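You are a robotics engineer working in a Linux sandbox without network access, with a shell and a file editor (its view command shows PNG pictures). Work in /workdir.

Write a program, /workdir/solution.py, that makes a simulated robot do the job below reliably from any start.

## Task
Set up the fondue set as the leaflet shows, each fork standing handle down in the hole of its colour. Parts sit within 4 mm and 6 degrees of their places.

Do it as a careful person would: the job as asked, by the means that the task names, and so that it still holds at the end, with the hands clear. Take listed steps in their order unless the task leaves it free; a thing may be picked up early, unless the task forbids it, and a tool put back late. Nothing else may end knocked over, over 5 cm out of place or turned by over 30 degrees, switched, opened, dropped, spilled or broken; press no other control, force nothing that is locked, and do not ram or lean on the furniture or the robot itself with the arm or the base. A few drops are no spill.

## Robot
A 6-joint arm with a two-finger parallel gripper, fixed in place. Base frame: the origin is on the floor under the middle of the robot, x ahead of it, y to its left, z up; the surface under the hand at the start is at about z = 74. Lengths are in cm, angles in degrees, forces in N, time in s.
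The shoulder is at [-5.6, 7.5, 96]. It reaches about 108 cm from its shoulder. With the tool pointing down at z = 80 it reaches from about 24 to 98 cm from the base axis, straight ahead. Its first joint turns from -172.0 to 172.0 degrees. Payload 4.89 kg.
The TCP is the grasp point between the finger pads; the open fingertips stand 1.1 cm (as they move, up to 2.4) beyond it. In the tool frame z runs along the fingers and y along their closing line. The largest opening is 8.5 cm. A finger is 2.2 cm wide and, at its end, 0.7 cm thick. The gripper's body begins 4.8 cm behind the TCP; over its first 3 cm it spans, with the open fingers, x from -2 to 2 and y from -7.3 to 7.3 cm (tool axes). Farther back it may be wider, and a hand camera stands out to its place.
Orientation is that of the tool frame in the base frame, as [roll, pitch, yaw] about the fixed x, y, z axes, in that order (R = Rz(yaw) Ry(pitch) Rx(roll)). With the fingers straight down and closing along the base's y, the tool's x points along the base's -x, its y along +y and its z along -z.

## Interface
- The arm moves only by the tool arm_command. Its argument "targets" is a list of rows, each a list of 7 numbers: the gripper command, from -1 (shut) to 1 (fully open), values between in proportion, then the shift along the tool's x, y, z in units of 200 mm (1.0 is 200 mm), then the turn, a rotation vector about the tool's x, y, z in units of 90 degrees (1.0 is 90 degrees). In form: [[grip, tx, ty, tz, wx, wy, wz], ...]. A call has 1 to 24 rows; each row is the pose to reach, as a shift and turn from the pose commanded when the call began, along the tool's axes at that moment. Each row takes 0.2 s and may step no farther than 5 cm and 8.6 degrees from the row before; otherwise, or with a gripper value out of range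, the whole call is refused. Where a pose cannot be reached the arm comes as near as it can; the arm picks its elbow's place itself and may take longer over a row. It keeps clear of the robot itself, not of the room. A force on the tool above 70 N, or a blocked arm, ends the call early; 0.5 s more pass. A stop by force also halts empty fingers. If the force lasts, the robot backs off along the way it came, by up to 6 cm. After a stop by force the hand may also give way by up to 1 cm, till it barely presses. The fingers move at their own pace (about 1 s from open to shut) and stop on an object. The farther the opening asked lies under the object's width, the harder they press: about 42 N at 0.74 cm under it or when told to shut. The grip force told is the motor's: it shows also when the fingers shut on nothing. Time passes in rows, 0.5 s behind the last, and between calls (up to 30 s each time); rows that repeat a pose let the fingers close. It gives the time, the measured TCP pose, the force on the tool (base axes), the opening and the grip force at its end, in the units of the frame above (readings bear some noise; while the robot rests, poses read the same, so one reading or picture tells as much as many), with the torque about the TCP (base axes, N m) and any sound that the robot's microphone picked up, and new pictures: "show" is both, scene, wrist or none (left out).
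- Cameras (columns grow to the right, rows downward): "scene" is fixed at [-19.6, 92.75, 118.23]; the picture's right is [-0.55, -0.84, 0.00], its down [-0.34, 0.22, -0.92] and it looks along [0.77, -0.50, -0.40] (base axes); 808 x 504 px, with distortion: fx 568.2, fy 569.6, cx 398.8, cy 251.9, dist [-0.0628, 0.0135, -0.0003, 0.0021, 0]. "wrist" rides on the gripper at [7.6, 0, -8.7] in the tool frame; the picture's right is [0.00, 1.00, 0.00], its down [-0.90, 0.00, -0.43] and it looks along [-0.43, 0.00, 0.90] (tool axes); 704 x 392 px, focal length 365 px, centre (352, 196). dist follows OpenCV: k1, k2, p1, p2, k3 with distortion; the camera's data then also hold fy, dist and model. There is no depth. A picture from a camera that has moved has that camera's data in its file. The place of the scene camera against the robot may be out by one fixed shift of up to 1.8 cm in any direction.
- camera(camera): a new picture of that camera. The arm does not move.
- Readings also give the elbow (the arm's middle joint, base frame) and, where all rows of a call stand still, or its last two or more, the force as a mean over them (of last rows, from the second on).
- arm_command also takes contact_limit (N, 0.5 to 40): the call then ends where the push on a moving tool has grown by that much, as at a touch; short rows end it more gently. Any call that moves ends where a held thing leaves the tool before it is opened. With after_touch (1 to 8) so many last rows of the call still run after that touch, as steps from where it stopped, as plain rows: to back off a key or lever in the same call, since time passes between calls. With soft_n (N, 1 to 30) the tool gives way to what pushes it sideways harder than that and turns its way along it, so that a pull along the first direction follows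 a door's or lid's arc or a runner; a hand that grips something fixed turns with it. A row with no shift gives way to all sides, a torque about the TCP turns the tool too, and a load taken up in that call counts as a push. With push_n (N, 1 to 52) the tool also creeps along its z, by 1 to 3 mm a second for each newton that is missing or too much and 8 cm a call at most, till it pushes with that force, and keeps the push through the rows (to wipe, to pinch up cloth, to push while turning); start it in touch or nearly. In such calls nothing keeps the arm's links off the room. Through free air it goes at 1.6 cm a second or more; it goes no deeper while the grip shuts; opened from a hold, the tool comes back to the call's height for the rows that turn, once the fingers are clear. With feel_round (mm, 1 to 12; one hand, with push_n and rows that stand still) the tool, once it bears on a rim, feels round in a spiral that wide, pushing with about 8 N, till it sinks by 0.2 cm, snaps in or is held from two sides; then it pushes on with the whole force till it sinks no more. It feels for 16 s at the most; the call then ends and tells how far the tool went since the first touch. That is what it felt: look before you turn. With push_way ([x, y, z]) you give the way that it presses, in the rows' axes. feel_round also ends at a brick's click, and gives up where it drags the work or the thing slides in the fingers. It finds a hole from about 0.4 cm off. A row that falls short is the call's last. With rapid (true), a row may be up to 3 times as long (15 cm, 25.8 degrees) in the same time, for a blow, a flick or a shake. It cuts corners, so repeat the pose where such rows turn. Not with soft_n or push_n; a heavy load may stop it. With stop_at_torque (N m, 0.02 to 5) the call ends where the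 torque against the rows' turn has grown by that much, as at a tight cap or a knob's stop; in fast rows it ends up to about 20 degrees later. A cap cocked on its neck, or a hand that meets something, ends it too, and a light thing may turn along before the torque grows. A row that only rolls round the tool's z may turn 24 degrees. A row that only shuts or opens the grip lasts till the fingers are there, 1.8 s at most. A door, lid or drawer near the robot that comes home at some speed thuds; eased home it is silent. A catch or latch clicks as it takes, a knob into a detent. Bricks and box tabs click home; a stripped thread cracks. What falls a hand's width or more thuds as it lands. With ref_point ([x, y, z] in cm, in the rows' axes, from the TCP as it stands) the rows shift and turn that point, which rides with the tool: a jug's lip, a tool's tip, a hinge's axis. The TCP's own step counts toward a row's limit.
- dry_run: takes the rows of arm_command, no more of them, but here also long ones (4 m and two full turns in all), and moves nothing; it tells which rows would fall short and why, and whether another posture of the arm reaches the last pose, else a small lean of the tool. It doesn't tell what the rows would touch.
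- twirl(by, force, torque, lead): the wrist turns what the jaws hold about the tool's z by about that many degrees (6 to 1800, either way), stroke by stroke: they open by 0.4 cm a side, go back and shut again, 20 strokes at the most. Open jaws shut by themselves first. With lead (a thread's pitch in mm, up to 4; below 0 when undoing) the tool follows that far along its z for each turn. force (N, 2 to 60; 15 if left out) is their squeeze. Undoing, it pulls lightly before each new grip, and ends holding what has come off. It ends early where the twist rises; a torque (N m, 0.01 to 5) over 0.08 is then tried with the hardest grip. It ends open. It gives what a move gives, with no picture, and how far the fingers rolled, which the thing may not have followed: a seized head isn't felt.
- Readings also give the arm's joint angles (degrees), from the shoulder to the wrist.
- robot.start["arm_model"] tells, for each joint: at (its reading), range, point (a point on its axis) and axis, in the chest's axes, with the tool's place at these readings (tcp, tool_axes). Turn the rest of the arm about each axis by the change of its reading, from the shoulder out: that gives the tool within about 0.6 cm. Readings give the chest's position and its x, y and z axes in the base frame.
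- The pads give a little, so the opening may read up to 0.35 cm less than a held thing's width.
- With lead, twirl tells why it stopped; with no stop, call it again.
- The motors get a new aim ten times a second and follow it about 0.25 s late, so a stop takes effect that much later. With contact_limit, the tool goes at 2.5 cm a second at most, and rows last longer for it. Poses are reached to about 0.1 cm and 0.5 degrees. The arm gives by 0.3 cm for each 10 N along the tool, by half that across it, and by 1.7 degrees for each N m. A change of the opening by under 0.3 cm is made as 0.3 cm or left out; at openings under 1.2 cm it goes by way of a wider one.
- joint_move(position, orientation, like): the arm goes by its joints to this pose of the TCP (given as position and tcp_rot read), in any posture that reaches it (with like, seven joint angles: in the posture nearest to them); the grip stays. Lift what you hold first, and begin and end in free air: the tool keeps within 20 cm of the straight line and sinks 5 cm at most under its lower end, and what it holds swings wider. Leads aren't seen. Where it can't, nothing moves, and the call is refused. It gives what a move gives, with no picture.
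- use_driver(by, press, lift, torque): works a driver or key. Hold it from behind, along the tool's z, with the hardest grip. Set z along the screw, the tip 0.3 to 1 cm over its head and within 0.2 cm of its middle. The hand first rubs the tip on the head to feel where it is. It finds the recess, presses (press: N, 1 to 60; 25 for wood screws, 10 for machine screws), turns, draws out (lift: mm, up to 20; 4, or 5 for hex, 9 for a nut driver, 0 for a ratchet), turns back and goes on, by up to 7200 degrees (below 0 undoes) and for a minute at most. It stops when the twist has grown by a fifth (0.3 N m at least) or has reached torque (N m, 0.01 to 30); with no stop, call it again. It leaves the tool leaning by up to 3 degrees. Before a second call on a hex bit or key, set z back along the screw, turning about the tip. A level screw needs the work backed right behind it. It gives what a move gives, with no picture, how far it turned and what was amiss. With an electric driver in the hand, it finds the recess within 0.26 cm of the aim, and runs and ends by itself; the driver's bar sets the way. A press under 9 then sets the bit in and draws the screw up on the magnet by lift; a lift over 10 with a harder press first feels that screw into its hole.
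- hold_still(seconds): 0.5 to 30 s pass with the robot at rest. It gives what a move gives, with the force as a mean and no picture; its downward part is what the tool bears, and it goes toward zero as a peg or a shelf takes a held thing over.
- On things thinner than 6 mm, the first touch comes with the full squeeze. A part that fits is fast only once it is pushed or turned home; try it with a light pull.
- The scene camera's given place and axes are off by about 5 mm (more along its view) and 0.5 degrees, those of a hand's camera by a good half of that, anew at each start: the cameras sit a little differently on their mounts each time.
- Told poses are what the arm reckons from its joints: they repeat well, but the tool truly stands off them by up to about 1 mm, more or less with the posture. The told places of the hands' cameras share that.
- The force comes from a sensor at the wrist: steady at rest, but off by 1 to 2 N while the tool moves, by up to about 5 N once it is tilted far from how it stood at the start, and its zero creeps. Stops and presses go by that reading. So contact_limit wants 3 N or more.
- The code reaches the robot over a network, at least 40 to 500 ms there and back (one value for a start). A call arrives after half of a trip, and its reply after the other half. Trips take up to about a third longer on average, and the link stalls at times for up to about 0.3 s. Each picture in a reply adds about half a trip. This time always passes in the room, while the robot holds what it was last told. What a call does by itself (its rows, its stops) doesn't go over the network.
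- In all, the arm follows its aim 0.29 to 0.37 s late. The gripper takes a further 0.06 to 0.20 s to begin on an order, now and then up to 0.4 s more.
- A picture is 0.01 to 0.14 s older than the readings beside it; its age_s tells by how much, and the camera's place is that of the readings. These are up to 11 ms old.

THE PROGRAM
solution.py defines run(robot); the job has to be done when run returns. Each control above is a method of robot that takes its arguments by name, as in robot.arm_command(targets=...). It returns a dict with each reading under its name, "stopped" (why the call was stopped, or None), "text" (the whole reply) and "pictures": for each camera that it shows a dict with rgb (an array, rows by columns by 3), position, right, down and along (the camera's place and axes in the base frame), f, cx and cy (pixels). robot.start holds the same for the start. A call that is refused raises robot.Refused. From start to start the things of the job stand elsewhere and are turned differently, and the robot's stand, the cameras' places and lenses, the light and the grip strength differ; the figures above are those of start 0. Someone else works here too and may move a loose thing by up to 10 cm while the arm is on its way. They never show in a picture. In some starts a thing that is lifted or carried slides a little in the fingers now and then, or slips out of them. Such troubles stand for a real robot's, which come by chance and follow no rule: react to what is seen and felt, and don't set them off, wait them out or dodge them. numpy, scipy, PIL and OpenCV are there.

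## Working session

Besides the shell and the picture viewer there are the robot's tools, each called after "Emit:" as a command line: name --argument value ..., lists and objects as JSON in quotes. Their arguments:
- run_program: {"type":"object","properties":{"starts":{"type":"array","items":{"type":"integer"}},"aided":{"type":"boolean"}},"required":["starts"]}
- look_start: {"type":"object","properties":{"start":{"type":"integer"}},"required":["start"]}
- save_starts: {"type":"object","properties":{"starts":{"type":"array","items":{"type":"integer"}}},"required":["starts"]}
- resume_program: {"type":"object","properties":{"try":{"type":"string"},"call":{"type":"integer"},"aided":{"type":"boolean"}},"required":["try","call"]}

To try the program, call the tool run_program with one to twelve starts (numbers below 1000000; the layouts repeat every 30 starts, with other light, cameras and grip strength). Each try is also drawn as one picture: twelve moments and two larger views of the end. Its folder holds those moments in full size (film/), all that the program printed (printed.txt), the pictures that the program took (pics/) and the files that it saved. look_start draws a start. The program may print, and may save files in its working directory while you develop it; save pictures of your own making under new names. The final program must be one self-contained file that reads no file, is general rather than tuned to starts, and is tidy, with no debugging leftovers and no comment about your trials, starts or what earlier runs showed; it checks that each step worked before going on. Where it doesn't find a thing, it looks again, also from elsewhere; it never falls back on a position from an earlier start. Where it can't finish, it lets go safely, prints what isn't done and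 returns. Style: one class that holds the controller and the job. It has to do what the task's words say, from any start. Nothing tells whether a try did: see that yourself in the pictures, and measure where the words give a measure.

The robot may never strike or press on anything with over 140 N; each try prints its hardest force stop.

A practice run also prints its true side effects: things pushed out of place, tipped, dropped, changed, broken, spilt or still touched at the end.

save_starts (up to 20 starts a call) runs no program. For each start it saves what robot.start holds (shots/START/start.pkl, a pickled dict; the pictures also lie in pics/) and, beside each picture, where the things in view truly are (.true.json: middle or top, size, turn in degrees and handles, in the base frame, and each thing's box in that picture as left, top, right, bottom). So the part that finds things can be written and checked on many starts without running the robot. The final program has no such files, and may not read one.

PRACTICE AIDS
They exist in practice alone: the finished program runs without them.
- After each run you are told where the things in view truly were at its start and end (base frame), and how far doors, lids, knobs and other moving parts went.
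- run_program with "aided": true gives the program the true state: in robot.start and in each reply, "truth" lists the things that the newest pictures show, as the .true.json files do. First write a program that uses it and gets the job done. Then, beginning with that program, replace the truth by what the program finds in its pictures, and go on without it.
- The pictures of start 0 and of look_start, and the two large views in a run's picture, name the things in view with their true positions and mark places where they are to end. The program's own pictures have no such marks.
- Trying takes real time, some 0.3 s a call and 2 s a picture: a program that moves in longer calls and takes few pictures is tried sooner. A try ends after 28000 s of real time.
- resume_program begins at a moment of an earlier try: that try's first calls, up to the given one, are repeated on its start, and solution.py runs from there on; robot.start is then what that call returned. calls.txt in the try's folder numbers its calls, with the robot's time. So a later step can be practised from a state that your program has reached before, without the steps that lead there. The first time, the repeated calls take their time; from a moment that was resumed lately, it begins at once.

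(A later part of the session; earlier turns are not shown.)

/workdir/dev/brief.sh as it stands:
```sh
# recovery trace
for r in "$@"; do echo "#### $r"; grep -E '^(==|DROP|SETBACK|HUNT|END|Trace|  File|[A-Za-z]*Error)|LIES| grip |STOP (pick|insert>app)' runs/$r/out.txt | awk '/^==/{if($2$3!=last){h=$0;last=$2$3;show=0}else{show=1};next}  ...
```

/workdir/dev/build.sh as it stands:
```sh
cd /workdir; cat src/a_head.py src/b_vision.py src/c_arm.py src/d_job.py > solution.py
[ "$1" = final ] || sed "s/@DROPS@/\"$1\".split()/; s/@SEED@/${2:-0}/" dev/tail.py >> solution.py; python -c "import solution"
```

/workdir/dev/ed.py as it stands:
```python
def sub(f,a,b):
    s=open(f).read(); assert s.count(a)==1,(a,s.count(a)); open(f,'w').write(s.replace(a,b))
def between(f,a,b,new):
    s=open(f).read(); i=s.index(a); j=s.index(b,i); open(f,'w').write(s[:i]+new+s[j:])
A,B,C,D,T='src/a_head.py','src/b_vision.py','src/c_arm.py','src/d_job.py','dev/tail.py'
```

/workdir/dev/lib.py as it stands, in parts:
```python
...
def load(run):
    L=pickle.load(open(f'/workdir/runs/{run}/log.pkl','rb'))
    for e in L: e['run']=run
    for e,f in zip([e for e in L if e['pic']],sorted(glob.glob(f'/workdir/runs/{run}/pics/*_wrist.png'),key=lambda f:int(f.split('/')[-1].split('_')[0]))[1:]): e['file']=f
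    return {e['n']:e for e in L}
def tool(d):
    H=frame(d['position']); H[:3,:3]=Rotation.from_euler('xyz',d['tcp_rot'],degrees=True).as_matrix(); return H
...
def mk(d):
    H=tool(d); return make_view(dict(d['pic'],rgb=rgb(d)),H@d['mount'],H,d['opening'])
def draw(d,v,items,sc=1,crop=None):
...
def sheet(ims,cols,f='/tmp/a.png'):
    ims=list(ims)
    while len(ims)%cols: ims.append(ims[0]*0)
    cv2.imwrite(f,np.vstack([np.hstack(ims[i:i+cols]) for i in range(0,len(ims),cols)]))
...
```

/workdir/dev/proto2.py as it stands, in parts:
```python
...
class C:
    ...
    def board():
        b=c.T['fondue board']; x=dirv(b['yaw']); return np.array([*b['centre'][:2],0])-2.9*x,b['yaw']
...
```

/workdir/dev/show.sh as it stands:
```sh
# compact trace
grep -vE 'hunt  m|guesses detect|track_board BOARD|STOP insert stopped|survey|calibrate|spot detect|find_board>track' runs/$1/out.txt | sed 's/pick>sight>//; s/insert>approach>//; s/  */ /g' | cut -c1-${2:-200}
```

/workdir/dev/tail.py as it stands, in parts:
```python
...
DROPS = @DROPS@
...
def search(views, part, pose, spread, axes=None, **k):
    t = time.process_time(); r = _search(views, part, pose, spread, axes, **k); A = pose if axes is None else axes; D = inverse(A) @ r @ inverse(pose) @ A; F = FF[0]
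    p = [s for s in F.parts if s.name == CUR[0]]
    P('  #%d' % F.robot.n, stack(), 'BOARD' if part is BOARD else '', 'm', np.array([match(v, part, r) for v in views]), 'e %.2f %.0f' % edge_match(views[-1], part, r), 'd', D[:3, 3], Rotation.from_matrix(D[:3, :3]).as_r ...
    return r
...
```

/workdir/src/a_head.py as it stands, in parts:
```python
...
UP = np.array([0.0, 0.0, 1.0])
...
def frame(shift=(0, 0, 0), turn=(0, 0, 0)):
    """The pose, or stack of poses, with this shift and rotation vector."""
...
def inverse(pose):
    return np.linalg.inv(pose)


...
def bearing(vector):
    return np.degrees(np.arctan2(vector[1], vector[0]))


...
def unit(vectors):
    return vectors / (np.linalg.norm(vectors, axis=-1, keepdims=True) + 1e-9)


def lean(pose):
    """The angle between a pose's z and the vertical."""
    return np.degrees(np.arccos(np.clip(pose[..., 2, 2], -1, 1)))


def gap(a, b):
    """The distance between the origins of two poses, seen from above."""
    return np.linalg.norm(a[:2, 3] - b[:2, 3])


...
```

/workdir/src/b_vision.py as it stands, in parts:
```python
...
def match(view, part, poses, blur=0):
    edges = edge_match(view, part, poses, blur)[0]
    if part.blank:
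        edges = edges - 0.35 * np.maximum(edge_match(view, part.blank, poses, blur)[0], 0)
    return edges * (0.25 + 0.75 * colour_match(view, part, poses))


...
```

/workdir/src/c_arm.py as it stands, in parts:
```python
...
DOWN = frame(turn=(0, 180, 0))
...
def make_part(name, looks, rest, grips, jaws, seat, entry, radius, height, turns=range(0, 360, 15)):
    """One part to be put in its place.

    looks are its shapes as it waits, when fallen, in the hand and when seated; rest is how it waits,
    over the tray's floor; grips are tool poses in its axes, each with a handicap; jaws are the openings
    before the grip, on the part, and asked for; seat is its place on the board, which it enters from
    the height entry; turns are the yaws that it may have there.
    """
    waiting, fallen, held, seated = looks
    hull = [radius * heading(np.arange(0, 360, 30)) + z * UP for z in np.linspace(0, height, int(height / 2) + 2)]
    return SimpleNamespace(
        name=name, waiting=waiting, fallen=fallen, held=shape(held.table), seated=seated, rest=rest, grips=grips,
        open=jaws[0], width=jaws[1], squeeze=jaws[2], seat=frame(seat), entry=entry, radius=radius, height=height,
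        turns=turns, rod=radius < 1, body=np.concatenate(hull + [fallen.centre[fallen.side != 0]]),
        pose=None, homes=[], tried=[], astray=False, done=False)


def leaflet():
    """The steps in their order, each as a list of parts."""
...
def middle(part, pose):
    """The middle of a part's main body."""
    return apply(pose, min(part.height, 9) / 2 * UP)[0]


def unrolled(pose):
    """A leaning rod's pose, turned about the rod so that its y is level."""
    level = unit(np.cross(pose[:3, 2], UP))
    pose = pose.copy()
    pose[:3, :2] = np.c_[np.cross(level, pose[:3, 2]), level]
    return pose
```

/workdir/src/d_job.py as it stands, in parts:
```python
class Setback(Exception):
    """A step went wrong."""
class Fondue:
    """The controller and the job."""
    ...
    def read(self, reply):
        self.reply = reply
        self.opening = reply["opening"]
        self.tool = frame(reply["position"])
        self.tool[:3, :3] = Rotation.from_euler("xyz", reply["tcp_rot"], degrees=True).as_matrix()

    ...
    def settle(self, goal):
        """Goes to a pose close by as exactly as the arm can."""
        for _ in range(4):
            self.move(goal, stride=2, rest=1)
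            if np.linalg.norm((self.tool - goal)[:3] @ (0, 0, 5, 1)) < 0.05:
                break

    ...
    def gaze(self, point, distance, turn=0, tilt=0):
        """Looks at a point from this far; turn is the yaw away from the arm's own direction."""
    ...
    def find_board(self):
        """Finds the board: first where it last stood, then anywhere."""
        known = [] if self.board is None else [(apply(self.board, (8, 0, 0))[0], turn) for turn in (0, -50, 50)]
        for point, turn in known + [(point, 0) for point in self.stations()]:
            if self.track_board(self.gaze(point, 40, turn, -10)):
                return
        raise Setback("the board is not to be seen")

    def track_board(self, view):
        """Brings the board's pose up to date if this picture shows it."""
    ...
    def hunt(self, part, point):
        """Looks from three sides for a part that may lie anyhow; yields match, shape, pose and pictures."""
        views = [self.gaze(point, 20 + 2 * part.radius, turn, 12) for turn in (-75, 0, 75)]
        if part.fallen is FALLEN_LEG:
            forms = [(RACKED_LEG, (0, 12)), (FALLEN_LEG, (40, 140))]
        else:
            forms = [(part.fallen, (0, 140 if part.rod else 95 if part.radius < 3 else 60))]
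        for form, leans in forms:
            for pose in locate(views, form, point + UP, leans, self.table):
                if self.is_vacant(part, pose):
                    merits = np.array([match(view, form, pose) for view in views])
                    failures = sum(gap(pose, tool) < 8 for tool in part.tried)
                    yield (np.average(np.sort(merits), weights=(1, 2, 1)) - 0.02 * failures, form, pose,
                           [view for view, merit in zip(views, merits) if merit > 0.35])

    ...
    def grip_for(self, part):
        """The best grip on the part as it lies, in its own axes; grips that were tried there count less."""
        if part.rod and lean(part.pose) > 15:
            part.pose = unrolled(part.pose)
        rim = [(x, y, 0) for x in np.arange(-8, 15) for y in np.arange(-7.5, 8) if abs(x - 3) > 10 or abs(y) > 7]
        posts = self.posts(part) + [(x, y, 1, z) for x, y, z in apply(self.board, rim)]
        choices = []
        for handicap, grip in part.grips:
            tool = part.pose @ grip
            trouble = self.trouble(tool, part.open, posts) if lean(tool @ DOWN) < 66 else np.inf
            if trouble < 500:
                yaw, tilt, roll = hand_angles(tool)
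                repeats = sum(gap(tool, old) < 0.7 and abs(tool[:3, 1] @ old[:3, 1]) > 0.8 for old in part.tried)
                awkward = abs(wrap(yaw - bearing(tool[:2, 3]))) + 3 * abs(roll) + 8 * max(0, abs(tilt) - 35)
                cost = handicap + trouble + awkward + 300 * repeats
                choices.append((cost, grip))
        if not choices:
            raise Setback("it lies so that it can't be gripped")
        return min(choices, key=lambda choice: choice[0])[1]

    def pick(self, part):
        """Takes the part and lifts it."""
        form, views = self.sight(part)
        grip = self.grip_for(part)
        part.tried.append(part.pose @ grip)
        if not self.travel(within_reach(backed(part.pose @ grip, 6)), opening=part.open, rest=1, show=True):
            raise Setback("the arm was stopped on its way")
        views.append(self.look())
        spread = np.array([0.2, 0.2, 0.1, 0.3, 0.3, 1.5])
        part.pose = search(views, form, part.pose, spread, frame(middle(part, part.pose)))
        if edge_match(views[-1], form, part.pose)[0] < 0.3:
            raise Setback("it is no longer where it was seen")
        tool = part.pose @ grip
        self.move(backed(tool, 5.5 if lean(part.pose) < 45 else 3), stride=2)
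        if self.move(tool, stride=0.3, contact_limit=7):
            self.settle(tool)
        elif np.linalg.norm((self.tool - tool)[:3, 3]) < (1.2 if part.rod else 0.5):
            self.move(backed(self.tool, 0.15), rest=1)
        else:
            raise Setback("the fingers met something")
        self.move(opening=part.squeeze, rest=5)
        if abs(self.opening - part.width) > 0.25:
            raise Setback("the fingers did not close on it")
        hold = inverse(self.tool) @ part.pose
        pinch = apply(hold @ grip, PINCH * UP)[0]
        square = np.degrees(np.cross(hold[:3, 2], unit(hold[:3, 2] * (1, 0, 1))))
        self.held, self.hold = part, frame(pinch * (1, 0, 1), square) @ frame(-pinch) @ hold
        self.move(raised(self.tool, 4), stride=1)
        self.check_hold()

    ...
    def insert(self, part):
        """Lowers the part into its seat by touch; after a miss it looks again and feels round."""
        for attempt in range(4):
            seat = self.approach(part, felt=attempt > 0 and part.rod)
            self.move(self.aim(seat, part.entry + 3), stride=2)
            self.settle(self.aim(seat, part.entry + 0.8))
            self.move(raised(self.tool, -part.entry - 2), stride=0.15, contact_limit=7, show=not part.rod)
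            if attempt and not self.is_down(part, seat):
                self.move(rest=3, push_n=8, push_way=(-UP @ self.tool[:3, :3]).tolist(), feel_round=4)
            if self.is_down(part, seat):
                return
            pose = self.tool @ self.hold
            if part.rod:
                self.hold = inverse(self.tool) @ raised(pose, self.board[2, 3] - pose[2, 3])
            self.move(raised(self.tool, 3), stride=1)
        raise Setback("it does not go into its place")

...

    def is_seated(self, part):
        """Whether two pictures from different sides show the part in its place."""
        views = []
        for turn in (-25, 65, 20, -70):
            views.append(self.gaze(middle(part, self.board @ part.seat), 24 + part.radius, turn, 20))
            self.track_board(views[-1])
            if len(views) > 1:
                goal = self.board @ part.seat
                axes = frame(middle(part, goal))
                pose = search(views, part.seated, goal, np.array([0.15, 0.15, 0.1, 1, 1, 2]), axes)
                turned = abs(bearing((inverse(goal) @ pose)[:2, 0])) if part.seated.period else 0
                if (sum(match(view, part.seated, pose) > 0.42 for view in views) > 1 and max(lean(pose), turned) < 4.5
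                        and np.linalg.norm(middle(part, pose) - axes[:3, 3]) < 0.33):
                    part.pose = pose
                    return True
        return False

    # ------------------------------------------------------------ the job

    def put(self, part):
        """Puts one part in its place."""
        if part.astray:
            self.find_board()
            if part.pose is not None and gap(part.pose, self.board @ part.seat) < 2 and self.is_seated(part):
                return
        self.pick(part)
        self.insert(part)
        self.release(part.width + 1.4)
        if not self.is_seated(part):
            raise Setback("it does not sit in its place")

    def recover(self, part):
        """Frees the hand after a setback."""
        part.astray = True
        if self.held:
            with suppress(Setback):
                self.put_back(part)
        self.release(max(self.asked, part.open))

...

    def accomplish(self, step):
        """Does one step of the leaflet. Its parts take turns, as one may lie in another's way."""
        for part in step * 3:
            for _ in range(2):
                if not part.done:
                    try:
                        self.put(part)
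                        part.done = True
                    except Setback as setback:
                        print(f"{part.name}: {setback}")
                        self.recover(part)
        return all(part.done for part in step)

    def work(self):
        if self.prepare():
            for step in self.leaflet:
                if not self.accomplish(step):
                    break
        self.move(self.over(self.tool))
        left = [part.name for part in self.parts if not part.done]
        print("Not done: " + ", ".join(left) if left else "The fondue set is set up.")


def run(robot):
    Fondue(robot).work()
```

```bash
cd /workdir && for r in 021_start105 021_start29 021_start27; do grep -h "is_seated  *m\|REACH" runs/$r/out.txt | sed 's/  */ /g' | cut -c1-150; echo; done; python - <<'E'
exec(open('/workdir/dev/lib.py').read())
P={p.name:p for p in sum(leaflet(),[])}; ims=[]
L=load('021_start105')
for d in L.values():
    if d['where'].startswith('is_seated') and 'file' in d:
        p=P[d['cur']]; ims.append(cv2.resize(draw(d,mk(d),[(p.seated,d['board']@p.seat,(0,255,0))]),None,fx=.52,fy=.52,interpolation=cv2.INTER_AREA))
sheet(ims,4)
E
```

```text
 #33 is_seated m [0.76 0.79] e 0.84 47 d [-0.06 -0.11 0.01] [ 1.8 -0.5 0.2] err [-0.02 0.02 0.02] lean 1.9/0 yaw -59.9/-79.0
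 #51 is_seated m [0.92 0.94] e 0.94 40 d [-0.04 -0.04 -0.02] [ 1.5 -0.5 -0. ] err [-0.04 0. 0.04] lean 1.6/0 yaw -60.1/-64.0
 #70 is_seated m [0.62 0.72] e 0.72 30 d [-0.02 0.01 -0.03] [ 0.1 0. -0. ] err [-0.02 0.01 -0.06] lean 0.1/0 yaw -60.0/-124.0
 #89 is_seated m [0.64 0.72] e 0.72 30 d [ 0.03 -0.01 -0.01] [ 0.2 0. -0. ] err [-0.04 0.02 -0.03] lean 0.2/0 yaw -60.2/-109.0
 #108 is_seated m [0.66 0.59] e 0.59 25 d [ 0.01 -0.02 -0.01] [0.2 0.1 0. ] err [-0.06 -0. -0.01] lean 0.2/0 yaw -60.2/-64.0
 #127 is_seated m [0.65 0.75] e 0.75 106 d [-0.04 0.01 -0.07] [-0.4 0.4 -0.4] err [-0. -0.02 -0.07] lean 0.5/0 yaw -60.6/-60.0
 #146 is_seated m [0.83 0.71] e 0.88 70 d [ 0.13 -0. -0.05] [0.7 0.1 0.4] err [-0.03 0.02 -0.04] lean 0.7/0 yaw -59.7/-60.0
 #171 is_seated m [0.58 0.6 ] e 0.60 32 d [-0.02 -0.02 -0.04] [0.2 0.2 0. ] err [-0.03 0.06 -0.02] lean 0.2/0 yaw -60.1/120.0
 #189 is_seated m [0.56 0.65] e 0.65 35 d [0.07 0.05 0.03] [ 0.1 0.2 -0. ] err [0.02 0.02 0.05] lean 0.2/0 yaw -60.3/120.0
 #210 is_seated m [0.49 0.64] e 0.64 34 d [ 0.01 0.02 -0.01] [ 0.1 -0.1 0. ] err [ 0.02 -0.02 0. ] lean 0.2/0 yaw -60.2/120.0

 #29 is_seated m [0.81 0.84] e 0.86 48 d [ 0.01 -0.01 0.06] [ 1.1 -0.3 -0. ] err [0.05 0.05 0.07] lean 1.1/0 yaw -64.9/-86.0
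 #45 is_seated m [0.95 0.93] e 0.93 39 d [-0.06 -0.01 0.03] [ 0.9 0.4 -0.1] err [0.06 0.11 0.08] lean 1.0/0 yaw -64.9/-71.0
 #62 is_seated m [0.61 0.73] e 0.73 31 d [-0.01 0.01 0.03] [0. 0.2 0. ] err [0.03 0.06 0.02] lean 0.1/0 yaw -64.8/-116.0
 #81 is_seated m [0.7 0.77] e 0.77 32 d [-0.01 0.01 -0.03] [0. 0. 0.] err [0.08 0.02 0.04] lean 0.1/0 yaw -64.9/-101.0
 #103 is_seated m [0.68 0.63] e 0.63 27 d [-0.02 0.01 -0.03] [ 0.2 0.1 -0. ] err [0.05 0.04 0. ] lean 0.2/0 yaw -64.8/-71.0
 #121 is_seated m [0.73 0.8 ] e 0.80 113 d [ 0.1 0. -0.08] [0.1 0. 0. ] err [ 0.07 0.11 -0.04] lean 0.1/0 yaw -64.8/-65.0
 #138 is_seated m [0.91 0.84] e 0.90 72 d [ 0.34 0.02 -0.1 ] [ 0.7 -0.1 1.4] err [ 0.1 0.09 -0.03] lean 0.7/0 yaw -63.4/-64.0
 #139 is_seated m [0.9 0.84 0.86] e 0.94 75 d [ 0.28 0.1 -0.1 ] [ 0.6 -0.2 1.4] err [ 0.09 0.09 -0.03] lean 0.7/0 yaw -63.4/-64.0
 #160 is_seated m [0.56 0.63] e 0.63 33 d [ 0.05 0.05 -0.05] [ 0.5 0.2 -0. ] err [0.11 0.02 0.05] lean 0.6/0 yaw -64.8/115.0
 #184 is_seated m [0.61 0.67] e 0.67 36 d [ 0.02 -0.02 -0. ] [ 0.4 0.1 -0. ] err [0.06 0.09 0.09] lean 0.4/0 yaw -64.9/115.0
 #206 is_seated m [0.49 0.67] e 0.67 36 d [ 0.07 0.03 -0.07] [ 0.2 -0.2 0. ] err [0.06 0.08 0.02] lean 0.3/0 yaw -64.8/115.0

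 #27 is_seated m [0.81 0.89] e 0.91 50 d [-0.07 0.04 0.04] [ 1. -0.1 -0.2] err [-0.04 -0.02 0.01] lean 1.0/0 yaw -40.5/-95.0
 #46 is_seated m [0.96 0.94] e 0.94 39 d [-0.08 -0.06 -0.02] [0.8 0.3 0.1] err [-0.01 0.04 -0.01] lean 0.8/0 yaw -40.1/-79.0
 #64 is_seated m [0.71 0.78] e 0.78 33 d [-0. 0.03 -0.01] [-0.2 0.1 -0. ] err [ 0.03 -0.05 -0.06] lean 0.2/0 yaw -40.4/-79.0
 #80 is_seated m [0.74 0.76] e 0.76 32 d [-0.02 0. -0.02] [-0.2 -0. -0. ] err [ 0. -0.01 -0.04] lean 0.2/0 yaw -40.4/-79.0
 #100 is_seated m [0.72 0.63] e 0.63 26 d [ 0.01 -0.03 0.03] [0. 0.3 0. ] err [ 0.02 -0.07 -0.01] lean 0.2/0 yaw -40.3/-79.0
 #118 is_seated m [0.79 0.82] e 0.82 116 d [ 0.05 -0.05 -0.03] [-0.4 0.2 0.1] err [-0.03 -0.03 -0.03] lean 0.4/0 yaw -40.1/-40.0
 #140 is_seated m [0.93 0.84] e 0.92 74 d [ 0.12 -0.04 -0.08] [0.5 0.3 0.8] err [-0.04 0.05 -0.07] lean 0.5/0 yaw -39.5/-40.0
 #161 is_seated m [0.62 0.72] e 0.72 38 d [-0.02 0.03 -0.08] [0.3 0.3 0. ] err [ 0.01 0. -0.05] lean 0.4/0 yaw -40.4/140.0
 #181 is_seated m [0.59 0.68] e 0.68 35 d [-0.02 -0.04 0.02] [0.2 0.3 0. ] err [-0.04 -0.06 0.03] lean 0.3/0 yaw -40.3/139.0
 #202 is_seated m [0.56 0.67] e 0.67 35 d [0.06 0.01 0.03] [0.2 0.5 0. ] err [-0.03 -0.02 0.03] lean 0.4/0 yaw -40.3/140.0
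```

View /tmp/a.png

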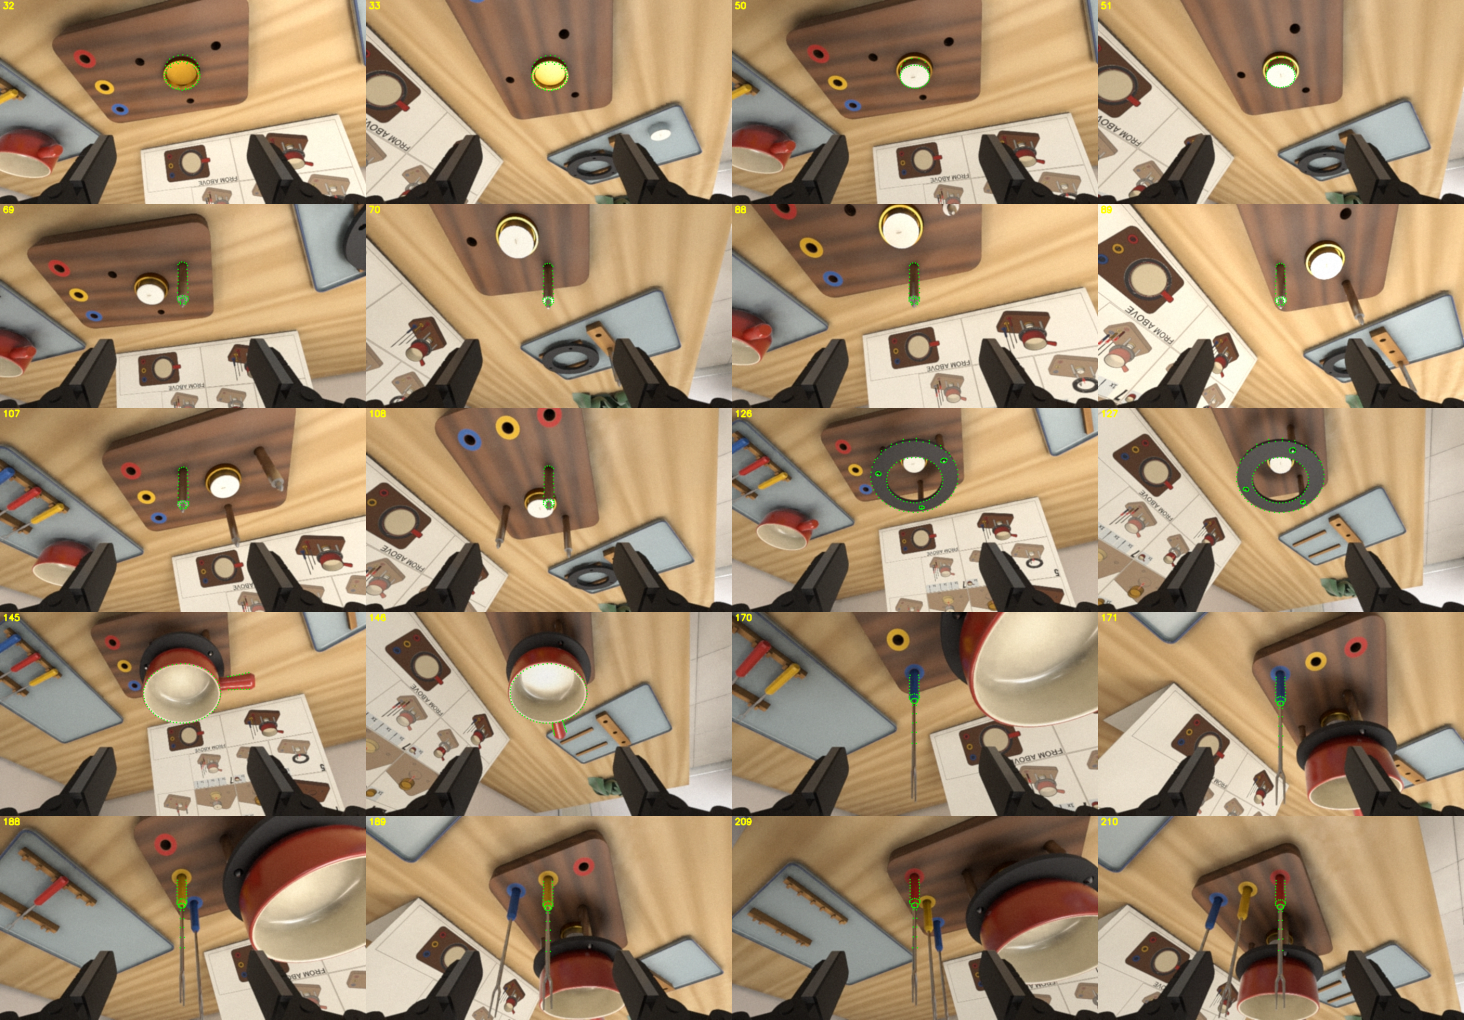

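```bash
cd /workdir && python - <<'E'
exec(open('dev/ed.py').read())
s=open(C).read(); i=s.index("def unrolled"); s=s[:i]+'''def rolled(pose, toward):
    """A rod's pose, turned about the rod so that its x points this way as nearly as it can."""
    side = unit(np.cross(pose[:3, 2], toward))
    pose = pose.copy()
    pose[:3, :2] = np.c_[np.cross(side, pose[:3, 2]), side]
    return pose
'''; open(C,'w').write(s)
sub(D,"""        if part.rod and lean(part.pose) > 15:
            part.pose = unrolled(part.pose)
""","""        if part.rod:
            part.pose = rolled(part.pose, UP if lean(part.pose) > 15 else self.board[:3, 0])
""")
sub(D,"lean(tool @ DOWN) < 66","lean(tool @ DOWN) < 72")
between(D,"    def is_seated","    # ------------------------------------------------------------ the job",'''    def is_seated(self, part):
        """Whether two pictures from different sides show the part in its place."""
        views = []
        for turn in (-25, 65, 20, -70):
            views.append(self.gaze(middle(part, self.board @ part.seat), 24 + part.radius, turn, 20))
            self.track_board(views[-1])
            if len(views) > 1:
                goal = self.board @ part.seat
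                spread = np.array([0.15, 0.15, 0.1, 1, 1, 2])
                pose = search(views, part.seated, goal, spread, frame(middle(part, goal)))
                shift = np.linalg.norm((pose - goal) @ (0, 0, part.height / 2, 1))
                turned = abs(bearing((inverse(goal) @ pose)[:2, 0])) if part.seated.period else 0
                shown = sum(match(view, part.seated, pose) > 0.4 for view in views)
                if shown > 1 and shift < 0.4 and max(lean(pose), turned) < 4.5:
                    part.pose = pose
                    return True
        return False

''')
between(D,"    def put(self","        self.pick(part)",'''    def put(self, part):
        """Puts one part in its place, unless it proves to be there."""
        if part.astray or part.done:
            self.find_board()
            if part.pose is not None and gap(part.pose, self.board @ part.seat) < 2 and self.is_seated(part):
                return
            part.astray, part.done = True, False
''')
between(D,"    def accomplish","    def work",'''    def accomplish(self, step):
        """Does one step of the leaflet. After a setback it goes over all parts of the step again."""
        for _ in range(3):
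            smooth = True
            for part in step:
                for _ in range(2):
                    try:
                        self.put(part)
                        part.done = True
                        break
                    except Setback as setback:
                        print(f"{part.name}: {setback}")
                        smooth = False
                        self.recover(part)
            if smooth:
                break
        return all(part.done for part in step)

''')
E
grep -n unrolled src/* dev/tail.py; python - <<'E'
exec(open('/workdir/dev/lib.py').read())
P=sum(leaflet(),[])
# negatives: seats of parts not yet placed, in the check pictures of the part before
for r in ('021_start105','021_start29','021_start27'):
    L=load(r); out=[]
    for i,p in enumerate(P[1:],1):
        ds=[d for d in L.values() if d['cur']==P[i-1].name and d['where'].startswith('is_seated') and 'file' in d][:2]
        vs=[mk(d) for d in ds]; goal=ds[-1]['board']@p.seat
        pose=search(vs,p.seated,goal,np.array([0.15,0.15,0.1,1,1,2]),frame(middle(p,goal)))
        out.append('%s %s %.1f'%(p.name,np.array([match(v,p.seated,pose) for v in vs]),np.linalg.norm((pose-goal)@(0,0,p.height/2,1))))
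    print(r,'; '.join(out))
E
```

```text
021_start105 tea light [0.12 0.12] 0.4; leg 1 [0.11 0.15] 0.1; leg 2 [0.05 0.12] 0.1; leg 3 [0.09 0.15] 0.1; ring [0.01 0.03] 0.1; pot [0.01 0.02] 0.1; blue fork [-0.   -0.01] 0.4; yellow fork [ 0.   -0.02] 0.2; red fork [0.01 0.  ] 0.1
021_start29 tea light [0.11 0.12] 0.3; leg 1 [0.11 0.15] 0.1; leg 2 [0.08 0.14] 0.1; leg 3 [0.06 0.15] 0.0; ring [0.01 0.04] 0.1; pot [ 0.02 -0.  ] 0.1; blue fork [-0.02  0.  ] 0.3; yellow fork [-0.01 -0.02] 0.1; red fork [0.01 0.01] 0.1
021_start27 tea light [0.12 0.12] 0.3; leg 1 [0.1  0.13] 0.0; leg 2 [0.02 0.04] 0.1; leg 3 [0.15 0.04] 0.1; ring [0.02 0.06] 0.2; pot [-0.    0.02] 0.1; blue fork [0.   0.01] 0.2; yellow fork [0.01 0.  ] 0.2; red fork [0.01 0.  ] 0.3
```

```bash
cd /workdir && python - <<'E'
exec(open('dev/ed.py').read())
sub(D,"match(view, part.seated, pose) > 0.4 for","match(view, part.seated, pose) > 0.33 for")
sub(T,"def run(robot):\n    spy","""if 'alarm' in DROPS:
    _seated = Fondue.is_seated; ALARMS = {}
    def is_seated(F, part):
        ALARMS[part.name] = ALARMS.get(part.name, 0) + 1
        return ALARMS[part.name] > 2 and _seated(F, part)
    Fondue.is_seated = is_seated
def run(robot):
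    spy""")
E
sh dev/build.sh alarm
```

```text
(no output)
```

Emit:
run_program --starts '[3,14]' --aided true

```text
start 3: the program ran to its end; ended at 1618 s after 505 calls; force stops 0; side effects: none; picture: runs/022_start3/film.png
truly, at the start (base frame, cm): fondue board middle [50.8, 45.2, 75.4], turned -58.0 degrees; stand leg middle [20.1, 67.1, 79.4], turned -32.0 degrees; stand leg middle [25.2, 64.0, 79.4], turned -32.0 degrees; stand leg middle [30.3, 60.8, 79.4], turned -32.0 degrees; candle cup middle [16.7, 59.8, 75.2], turned -32.0 degrees; tea light middle [25.2, 54.5, 75.2], turned -32.0 degrees; pot ring middle [30.4, 72.5, 75.7], turned -32.0 degrees; fondue pot middle [78.4, 25.6, 77.6], turned -34.0 degrees; red fondue fork middle [69.6, 12.8, 76.0], turned 148.0 degrees; yellow fondue fork middle [71.8, 16.2, 76.0], turned 148.0 degrees; blue fondue fork middle [67.3, 9.5, 76.0], turned 148.0 degrees; burner tray middle [26.2, 65.7, 75.0], turned -32.0 degrees
truly, at the end (base frame, cm): fondue board middle [50.7, 45.2, 75.4], turned -58.0 degrees; stand leg middle [49.3, 42.0, 79.6], turned -77.0 degrees; stand leg middle [54.0, 50.9, 79.6], turned -122.0 degrees; stand leg middle [44.0, 50.5, 79.6], turned -167.0 degrees; candle cup middle [49.1, 47.7, 77.0], turned -83.0 degrees; tea light middle [49.1, 47.8, 77.9], turned -70.0 degrees; pot ring middle [49.1, 47.8, 83.8], turned -58.0 degrees; fondue pot middle [47.8, 49.7, 86.6], turned -57.0 degrees; red fondue fork middle [51.2, 35.1, 84.2], turned 122.0 degrees; yellow fondue fork middle [55.5, 37.7, 84.2], turned 122.0 degrees; blue fondue fork middle [59.7, 40.4, 84.2], turned 123.0 degrees; pot tray middle [74.4, 19.8, 75.1], turned -34.0 degrees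; fondue set leaflet middle [74.6, 65.6, 87.3], turned -45.0 degrees
candle cup: it does not sit in its place
tea light: it does not sit in its place
leg 1: it does not sit in its place
leg 2: it does not sit in its place
leg 3: it does not sit in its place
ring: it does not sit in its place
pot: it does not sit in its place
blue fork: it does not sit in its place
yellow fork: it does not sit in its place
red fork: it does not sit in its place
The fondue set is set up.

start 14: the program ran to its end; ended at 1546 s after 490 calls; force stops 0; side effects: none; picture: runs/022_start14/film.png
truly, at the start (base frame, cm): fondue board middle [42.3, 47.3, 75.4], turned -67.0 degrees; stand leg middle [11.2, 72.3, 79.4], turned -50.0 degrees; stand leg middle [15.0, 67.7, 79.4], turned -50.0 degrees; stand leg middle [18.9, 63.1, 79.4], turned -50.0 degrees; candle cup middle [5.7, 66.5, 75.2], turned -50.0 degrees; tea light middle [12.1, 58.8, 75.2], turned -50.0 degrees; pot ring middle [22.8, 74.1, 75.7], turned -50.0 degrees; fondue pot middle [64.8, 29.6, 77.6], turned -42.0 degrees; red fondue fork middle [54.2, 18.3, 76.0], turned 139.0 degrees; yellow fondue fork middle [56.9, 21.3, 76.0], turned 139.0 degrees; blue fondue fork middle [51.5, 15.3, 76.0], turned 139.0 degrees; pot tray middle [60.1, 24.5, 75.1], turned -42.0 degrees
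truly, at the end (base frame, cm): fondue board middle [42.3, 47.3, 75.4], turned -67.0 degrees; stand leg middle [40.4, 44.3, 79.6], turned -111.0 degrees; stand leg middle [46.5, 52.3, 79.6], turned -141.0 degrees; stand leg middle [36.5, 53.6, 79.6], turned -171.0 degrees; candle cup middle [41.0, 50.0, 77.0], turned -146.0 degrees; tea light middle [41.1, 50.1, 77.9], turned -135.0 degrees; pot ring middle [41.2, 50.2, 83.8], turned -68.0 degrees; fondue pot middle [40.2, 52.2, 86.6], turned -67.0 degrees; red fondue fork middle [41.1, 37.2, 84.2], turned 113.0 degrees; yellow fondue fork middle [45.7, 39.1, 84.2], turned 112.0 degrees; blue fondue fork middle [50.3, 41.0, 84.2], turned 113.0 degrees; pot tray middle [60.1, 24.5, 75.1], turned -42.0 degrees
candle cup: it does not sit in its place
tea light: it does not sit in its place
leg 1: it does not sit in its place
leg 2: it does not sit in its place
leg 3: it does not sit in its place
ring: it does not sit in its place
pot: it does not sit in its place
blue fork: it does not sit in its place
yellow fork: it does not sit in its place
red fork: it does not sit in its place
The fondue set is set up.
```

```bash
cd /workdir && sh dev/build.sh "cup tea ring pot fork" 3
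```

```text
(no output)
```

Emit:
run_program --starts '[22,24]' --aided true

```text
start 22: the program ran to its end; ended at 1154 s after 358 calls; force stops 0; side effects: none; picture: runs/023_start22/film.png
truly, at the start (base frame, cm): fondue board middle [52.2, 45.7, 75.4], turned -44.0 degrees; stand leg middle [22.2, 65.2, 79.4], turned -22.0 degrees; stand leg middle [27.7, 62.9, 79.4], turned -22.0 degrees; stand leg middle [33.3, 60.6, 79.4], turned -22.0 degrees; candle cup middle [20.1, 57.4, 75.2], turned -22.0 degrees; tea light middle [29.3, 53.6, 75.2], turned -22.0 degrees; pot ring middle [31.5, 72.2, 75.7], turned -22.0 degrees; fondue pot middle [79.9, 24.0, 77.6], turned -67.0 degrees; red fondue fork middle [65.5, 18.2, 76.0], turned 115.0 degrees; yellow fondue fork middle [69.2, 19.8, 76.0], turned 115.0 degrees; blue fondue fork middle [61.9, 16.6, 76.0], turned 115.0 degrees; burner tray middle [28.5, 64.8, 75.0], turned -22.0 degrees; green napkin middle [5.9, 97.2, 76.0], its own corners [[1.8, 88.0, 74.1], [-2.0, 99.4, 74.0], [1.7, 98.2, 76.9], [19.9, 96.4, 74.1]], 25% lying open
truly, at the end (base frame, cm): fondue board middle [52.2, 45.7, 75.4], turned -44.0 degrees; stand leg middle [51.6, 42.2, 79.6], turned -38.0 degrees; stand leg middle [54.0, 52.0, 79.6], turned -83.0 degrees; stand leg middle [44.3, 49.1, 79.6], turned -7.0 degrees; candle cup middle [50.0, 47.7, 77.0], turned -9.0 degrees; tea light middle [50.0, 47.7, 77.9], turned 40.0 degrees; pot ring middle [50.1, 47.7, 83.8], turned 77.0 degrees; fondue pot middle [48.3, 49.4, 86.6], turned -43.0 degrees; red fondue fork middle [55.2, 36.0, 84.2], turned 136.0 degrees; yellow fondue fork middle [58.6, 39.6, 84.2], turned 136.0 degrees; blue fondue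 fork middle [62.0, 43.3, 84.2], turned -134.0 degrees; pot tray middle [73.8, 21.6, 75.1], turned -65.0 degrees; fondue set leaflet middle [72.2, 67.2, 87.3], turned -47.0 degrees
candle cup: it slipped out of the fingers
tea light: it slipped out of the fingers
ring: it slipped out of the fingers
pot: it slipped out of the fingers
blue fork: it slipped out of the fingers
yellow fork: it slipped out of the fingers
red fork: it slipped out of the fingers
The fondue set is set up.

start 24: the program ran to its end; ended at 1469 s after 418 calls; force stops 0; side effects: none; picture: runs/023_start24/film.png
truly, at the start (base frame, cm): fondue board middle [36.8, 45.1, 75.4], turned -53.0 degrees; stand leg middle [7.7, 68.7, 79.4], turned -34.0 degrees; stand leg middle [12.7, 65.3, 79.4], turned -34.0 degrees; stand leg middle [17.7, 62.0, 79.4], turned -34.0 degrees; candle cup middle [4.1, 61.4, 75.2], turned -34.0 degrees; tea light middle [12.5, 55.9, 75.2], turned -34.0 degrees; pot ring middle [18.3, 73.7, 75.7], turned -34.0 degrees; fondue pot middle [64.0, 25.2, 77.6], turned -50.0 degrees; red fondue fork middle [52.0, 15.4, 76.0], turned 132.0 degrees; yellow fondue fork middle [55.1, 18.0, 76.0], turned 132.0 degrees; blue fondue fork middle [49.0, 12.8, 76.0], turned 132.0 degrees; burner tray middle [13.8, 67.0, 75.0], turned -34.0 degrees
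truly, at the end (base frame, cm): fondue board middle [36.8, 45.1, 75.4], turned -53.0 degrees; stand leg middle [35.7, 41.7, 79.6], turned -66.0 degrees; stand leg middle [39.7, 51.0, 79.6], turned -94.0 degrees; stand leg middle [29.7, 49.8, 79.6], turned -110.0 degrees; candle cup middle [35.0, 47.4, 77.0], turned -135.0 degrees; tea light middle [35.0, 47.5, 77.9], turned -114.0 degrees; pot ring middle [35.1, 47.5, 83.8], turned -173.0 degrees; fondue pot middle [33.5, 49.4, 86.6], turned -53.0 degrees; red fondue fork middle [52.1, 15.4, 76.0], turned -139.0 degrees; yellow fondue fork middle [42.1, 38.0, 84.2], turned 126.0 degrees; blue fondue fork middle [46.1, 41.0, 84.2], turned 127.0 degrees; pot tray middle [58.6, 20.7, 75.1], turned -50.0 degrees
candle cup: it slipped out of the fingers
candle cup: it is no longer where it was seen
tea light: it slipped out of the fingers
ring: it slipped out of the fingers
pot: it slipped out of the fingers
blue fork: it slipped out of the fingers
blue fork: it can't be stood up in this grip
yellow fork: it slipped out of the fingers
red fork: it slipped out of the fingers
red fork: the fingers met something
red fork: the fingers met something
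red fork: the fingers met something
red fork: the fingers met something
red fork: it can't be stood up in this grip
Not done: red fork
```

```bash
cd /workdir && sh dev/brief.sh 023_start24 | awk '/== red/{p=1} p' | cut -c1-170; python - <<'E'
exec(open('/workdir/dev/lib.py').read())
L=load('023_start24'); 
ds=[d for d in L.values() if d['cur']=='red fork' and 'file' in d]
print([(d['n'],d['where'][-22:]) for d in ds][:14])
ims=[draw(d,mk(d),[]) for d in ds[:14] if 'hunt' in d['where'] or d['where']=='pick>travel'][:6]
sheet(ims,2)
E
```

```text
== red fork t 1013.4 # 302
SETBACK red fork #315 carry it slipped out of the fingers
 LIES [(([25. , 2.1, -1.6]), 88)]
HUNT #323 [52.8 23.81 75.47] 0.74 [0.65 0.76 0.86] err [-0.07 0.05 0.01] lean 88.2/88 yaw -75.0/13.0 lean 88 to 105 10s
 #323 grip hand [-75. 23. -0.] in part [1.4 0. 6.5] rel 65
 #327 STOP pick  8: the force on the tool changed by [52.29 26.19 78.02] F [0.5, 2.0, -0.2] op 2.71
SETBACK red fork #327 pick the fingers met something
== blue fork t 1107.2 # 329
HUNT #335 [45.7 16.61 75.92] 0.75 [0.86 0.8 0.69] err [-0.07 -0.07 0.05] lean 90.4/90 yaw 130.8/130.0 lean 90 to -49 10s
 #335 grip hand [131. 25. 0.] in part [1.4 0. 5.5] rel 65
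== red fork t 1213.7 # 357
HUNT #363 [52.74 23.7 75.71] 0.71 [0.67 0.74 0.85] err [ 0.04 -0.03 -0.04] lean 88.7/88 yaw -75.1/13.0 lean 89 to 105 9s
 #363 grip hand [-87. 24. -0.] in part [1.4 0.1 5.4] rel 66
 #367 STOP pick  7: the force on the tool changed by [52.75 25.32 78.19] F [0.4, 2.6, 0.0] op 2.77
SETBACK red fork #367 pick the fingers met something
 LIES [(([25. , 2. , -1.6]), 88)]
HUNT #376 [52.8 23.73 75.58] 0.69 [0.65 0.76 0.84] err [-0.02 -0.03 0.04] lean 88.5/88 yaw -74.8/13.0 lean 88 to 105 10s
 #376 grip hand [-87. 24. -0.] in part [1.4 0.1 6.4] rel 66
 #380 STOP pick  9: the force on the tool changed by [52.49 26.18 77.94] F [-0.3, 2.2, 0.3] op 2.81
SETBACK red fork #380 pick the fingers met something
== red fork t 1349.8 # 389
HUNT #395 [52.83 23.52 75.56] 0.67 [0.68 0.76 0.83] err [-0.09 -0.06 -0.04] lean 88.4/88 yaw -74.7/13.0 lean 88 to 105 11s
 #395 grip hand [105. 22. 0.] in part [ 1.5 -0. 4.5] rel 110
 #398 STOP pick  9: the force on the tool changed by [53.05 23.06 77.77] F [0.8, 0.1, 2.8] op 2.84
SETBACK red fork #398 pick the fingers met something
 LIES [(([25.1, 2. , -1.6]), 88)]
HUNT #406 [52.84 23.57 75.45] 0.65 [0.65 0.75 0.85] err [-0.08 -0.03 -0.08] lean 88.4/88 yaw -74.6/13.0 lean 88 to 105 10s
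 #406 grip hand [105. 2. 0.] in part [ 1.6 -0. 3.5] rel 90
 #409 STOP pick  11: the force on the tool changed b [53.22 22.63 76.79] F [-0.4, 0.5, 1.3] op 2.81
SETBACK red fork #412 pick>check_hold it can't be stood up in this grip
END t 1468.6 calls 418 cpu 206.866107371
[(303, 'pick>sight>gaze>travel'), (305, 'pick>travel'), (315, 'insert>approach>carry'), (318, 'find_board>gaze>travel'), (319, 'ight>leads>gaze>travel'), (320, 'ight>leads>gaze>travel'), (321, 'sight>hunt>gaze>travel'), (322, 'sight>hunt>gaze>travel'), (323, 'sight>hunt>gaze>travel'), (325, 'pick>travel'), (358, 'find_board>gaze>travel'), (359, 'ight>leads>gaze>travel'), (360, 'ight>leads>gaze>travel'), (361, 'sight>hunt>gaze>travel')]
```

View /tmp/a.png

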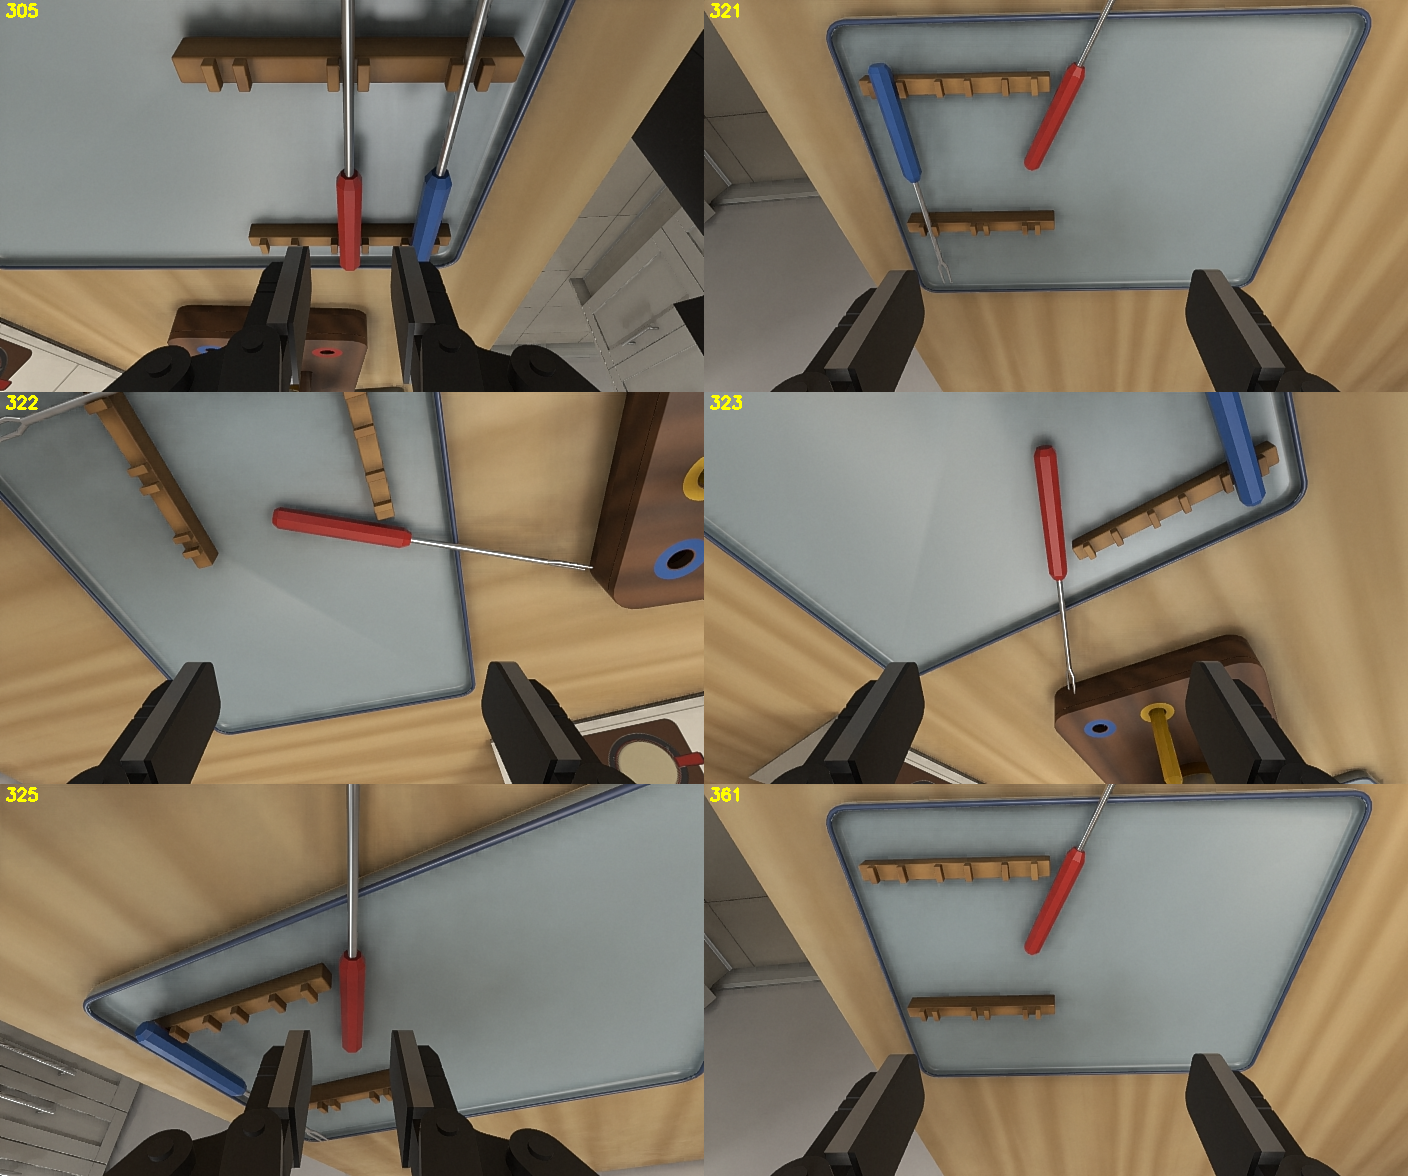

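```bash
cd /workdir && python - <<'E'
exec(open('dev/ed.py').read())
sub(D,"""                repeats = sum(gap(tool, old) < 0.7 and abs(tool[:3, 1] @ old[:3, 1]) > 0.8 for old in part.tried)
""","""                repeats = sum(max(0, 1 - gap(tool, old) / 4) * (tool[:3, 1] @ old[:3, 1]) ** 2 for old in part.tried)
""")
sub(D,"300 * repeats","400 * repeats")
sub(D,"grips that were tried there count less","grips like those that failed count less")
sub(D,"""            raise Setback("the fingers did not close on it")
""","""            raise Setback("the fingers did not close on it")
        part.tried.pop()
""")
sub(D,"""        for _ in range(3):
            smooth = True""","""        for _ in range(4):
            smooth = True""")
E
sed -i 's/part\.tried/part.misses/g; s/tried=\[\]/misses=[]/' src/*.py; grep -n "misses" src/*.py | cut -c1-170; sh dev/brief.sh 023_start24 | awk '/== candle/{p=1} /== tea/{p=0} p' | cut -c1-190;  sh dev/show.sh 023_start24 | sed -n '4,22p' | cut -c1-190
```

```text
src/c_arm.py:117:        pose=None, homes=[], misses=[], astray=False, done=False)
src/d_job.py:257:                    failures = sum(gap(pose, tool) < 8 for tool in part.misses)
src/d_job.py:299:                repeats = sum(max(0, 1 - gap(tool, old) / 4) * (tool[:3, 1] @ old[:3, 1]) ** 2 for old in part.misses)
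src/d_job.py:311:        part.misses.append(part.pose @ grip)
src/d_job.py:330:        part.misses.pop()
== candle cup t 66.0 # 15
SETBACK candle cup #23 carry it slipped out of the fingers
 LIES [(([-29.5, -16.2, -1.6]), 0)]
HUNT #31 [ 4.21 61.28 76.8 ] 0.95 [0.96 0.97 0.97] err [-0.06 0.03 0.01] lean 1.1/0 yaw 64.4/-75.0 lean 1 to 98 8s
 #31 grip hand [49. -1. -1.] in part [-0. 0. 3.] rel 0
SETBACK candle cup #32 pick it is no longer where it was seen
 LIES [(([-27.1, -14.5, -1.6]), 0)]
HUNT #40 [ 7.08 60.44 75.38] 0.92 [0.97 0.96 0.96] err [ 0.01 -0.09 -0.01] lean 1.8/0 yaw 127.0/-75.0 lean 2 to 72 9s
 #40 grip hand [97. -2. 1.] in part [-0. 0. 3.] rel 0
 #17 pick m [0.95 0.95] e 0.95 52 d [-0.01 0.01 0.03] [-0.2 -0.1 -2.2] err [ 0.05 -0. 0.07] lean 0.2/0 yaw -2.2/-34.0
DROP planned at 7 of 29
 #23 STOP carry TEST DROP the held thing left the tool [ 6.1 61.06 84.39] F [0.4, 0.2, 0.0] op 5.68
SETBACK candle cup #23 carry it slipped out of the fingers
== candle cup t 95.4 # 25
 LIES [(array([-29.5, -16.2, -1.6]), 0)]
HUNT #31 [ 4.21 61.28 76.8 ] 0.95 [0.96 0.97 0.97] err [-0.06 0.03 0.01] lean 1.1/0 yaw 64.4/-75.0 lean 1 to 98 8s
 #31 grip hand [49. -1. -1.] in part [-0. 0. 3.] rel 0
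 #32 pick m [ 0.96 0.95 0.96 -0.07] e -0.15 -8 d [ 0.03 -0.02 0.02] [ 0.5 -0. 0. ] err [-2.83 0.91 0.02] lean 0.6/0 yaw 64.5/-75.0
SETBACK candle cup #32 pick it is no longer where it was seen
== candle cup t 140.0 # 34
 LIES [(array([-27.1, -14.5, -1.6]), 0)]
HUNT #40 [ 7.08 60.44 75.38] 0.92 [0.97 0.96 0.96] err [ 0.01 -0.09 -0.01] lean 1.8/0 yaw 127.0/-75.0 lean 2 to 72 9s
 #40 grip hand [97. -2. 1.] in part [-0. 0. 3.] rel 0
 #41 pick m [0.96 0.96 0.95 0.96] e 0.96 52 d [0.01 0.03 0.04] [ 1. -0.2 -0. ] err [ 0.01 -0.07 0.03] lean 0.8/0 yaw 127.0/-75.0
 #51 gauge m [0.75] e 0.75 35 d [ 0.1 -0.04 0.02] [ 0.1 -0.7 0. ] err [ 0.03 -0.04 0.06] lean 0.7/1 yaw 66.8/-135.0
 #51 gauge m [0.76] e 0.76 36 d [ 0.11 -0.04 -0. ] [ 0.1 -0.9 0. ] err [ 0.04 -0.02 0.04] lean 1.0/1 yaw 66.8/-135.0
 #57 insert>is_down>gauge m [0.7] e 0.70 33 d [-0.03 0. 0.04] [0. 0. 0.] err [ 0.02 -0.01 0.05] lean 0.1/0 yaw 66.7/-135.0
 #57 insert>is_down>gauge m [0.7] e 0.70 33 d [-0.04 -0. 0.05] [0.1 0. 0. ] err [ 0.02 -0.01 0.06] lean 0.1/0 yaw 66.8/-135.0
```

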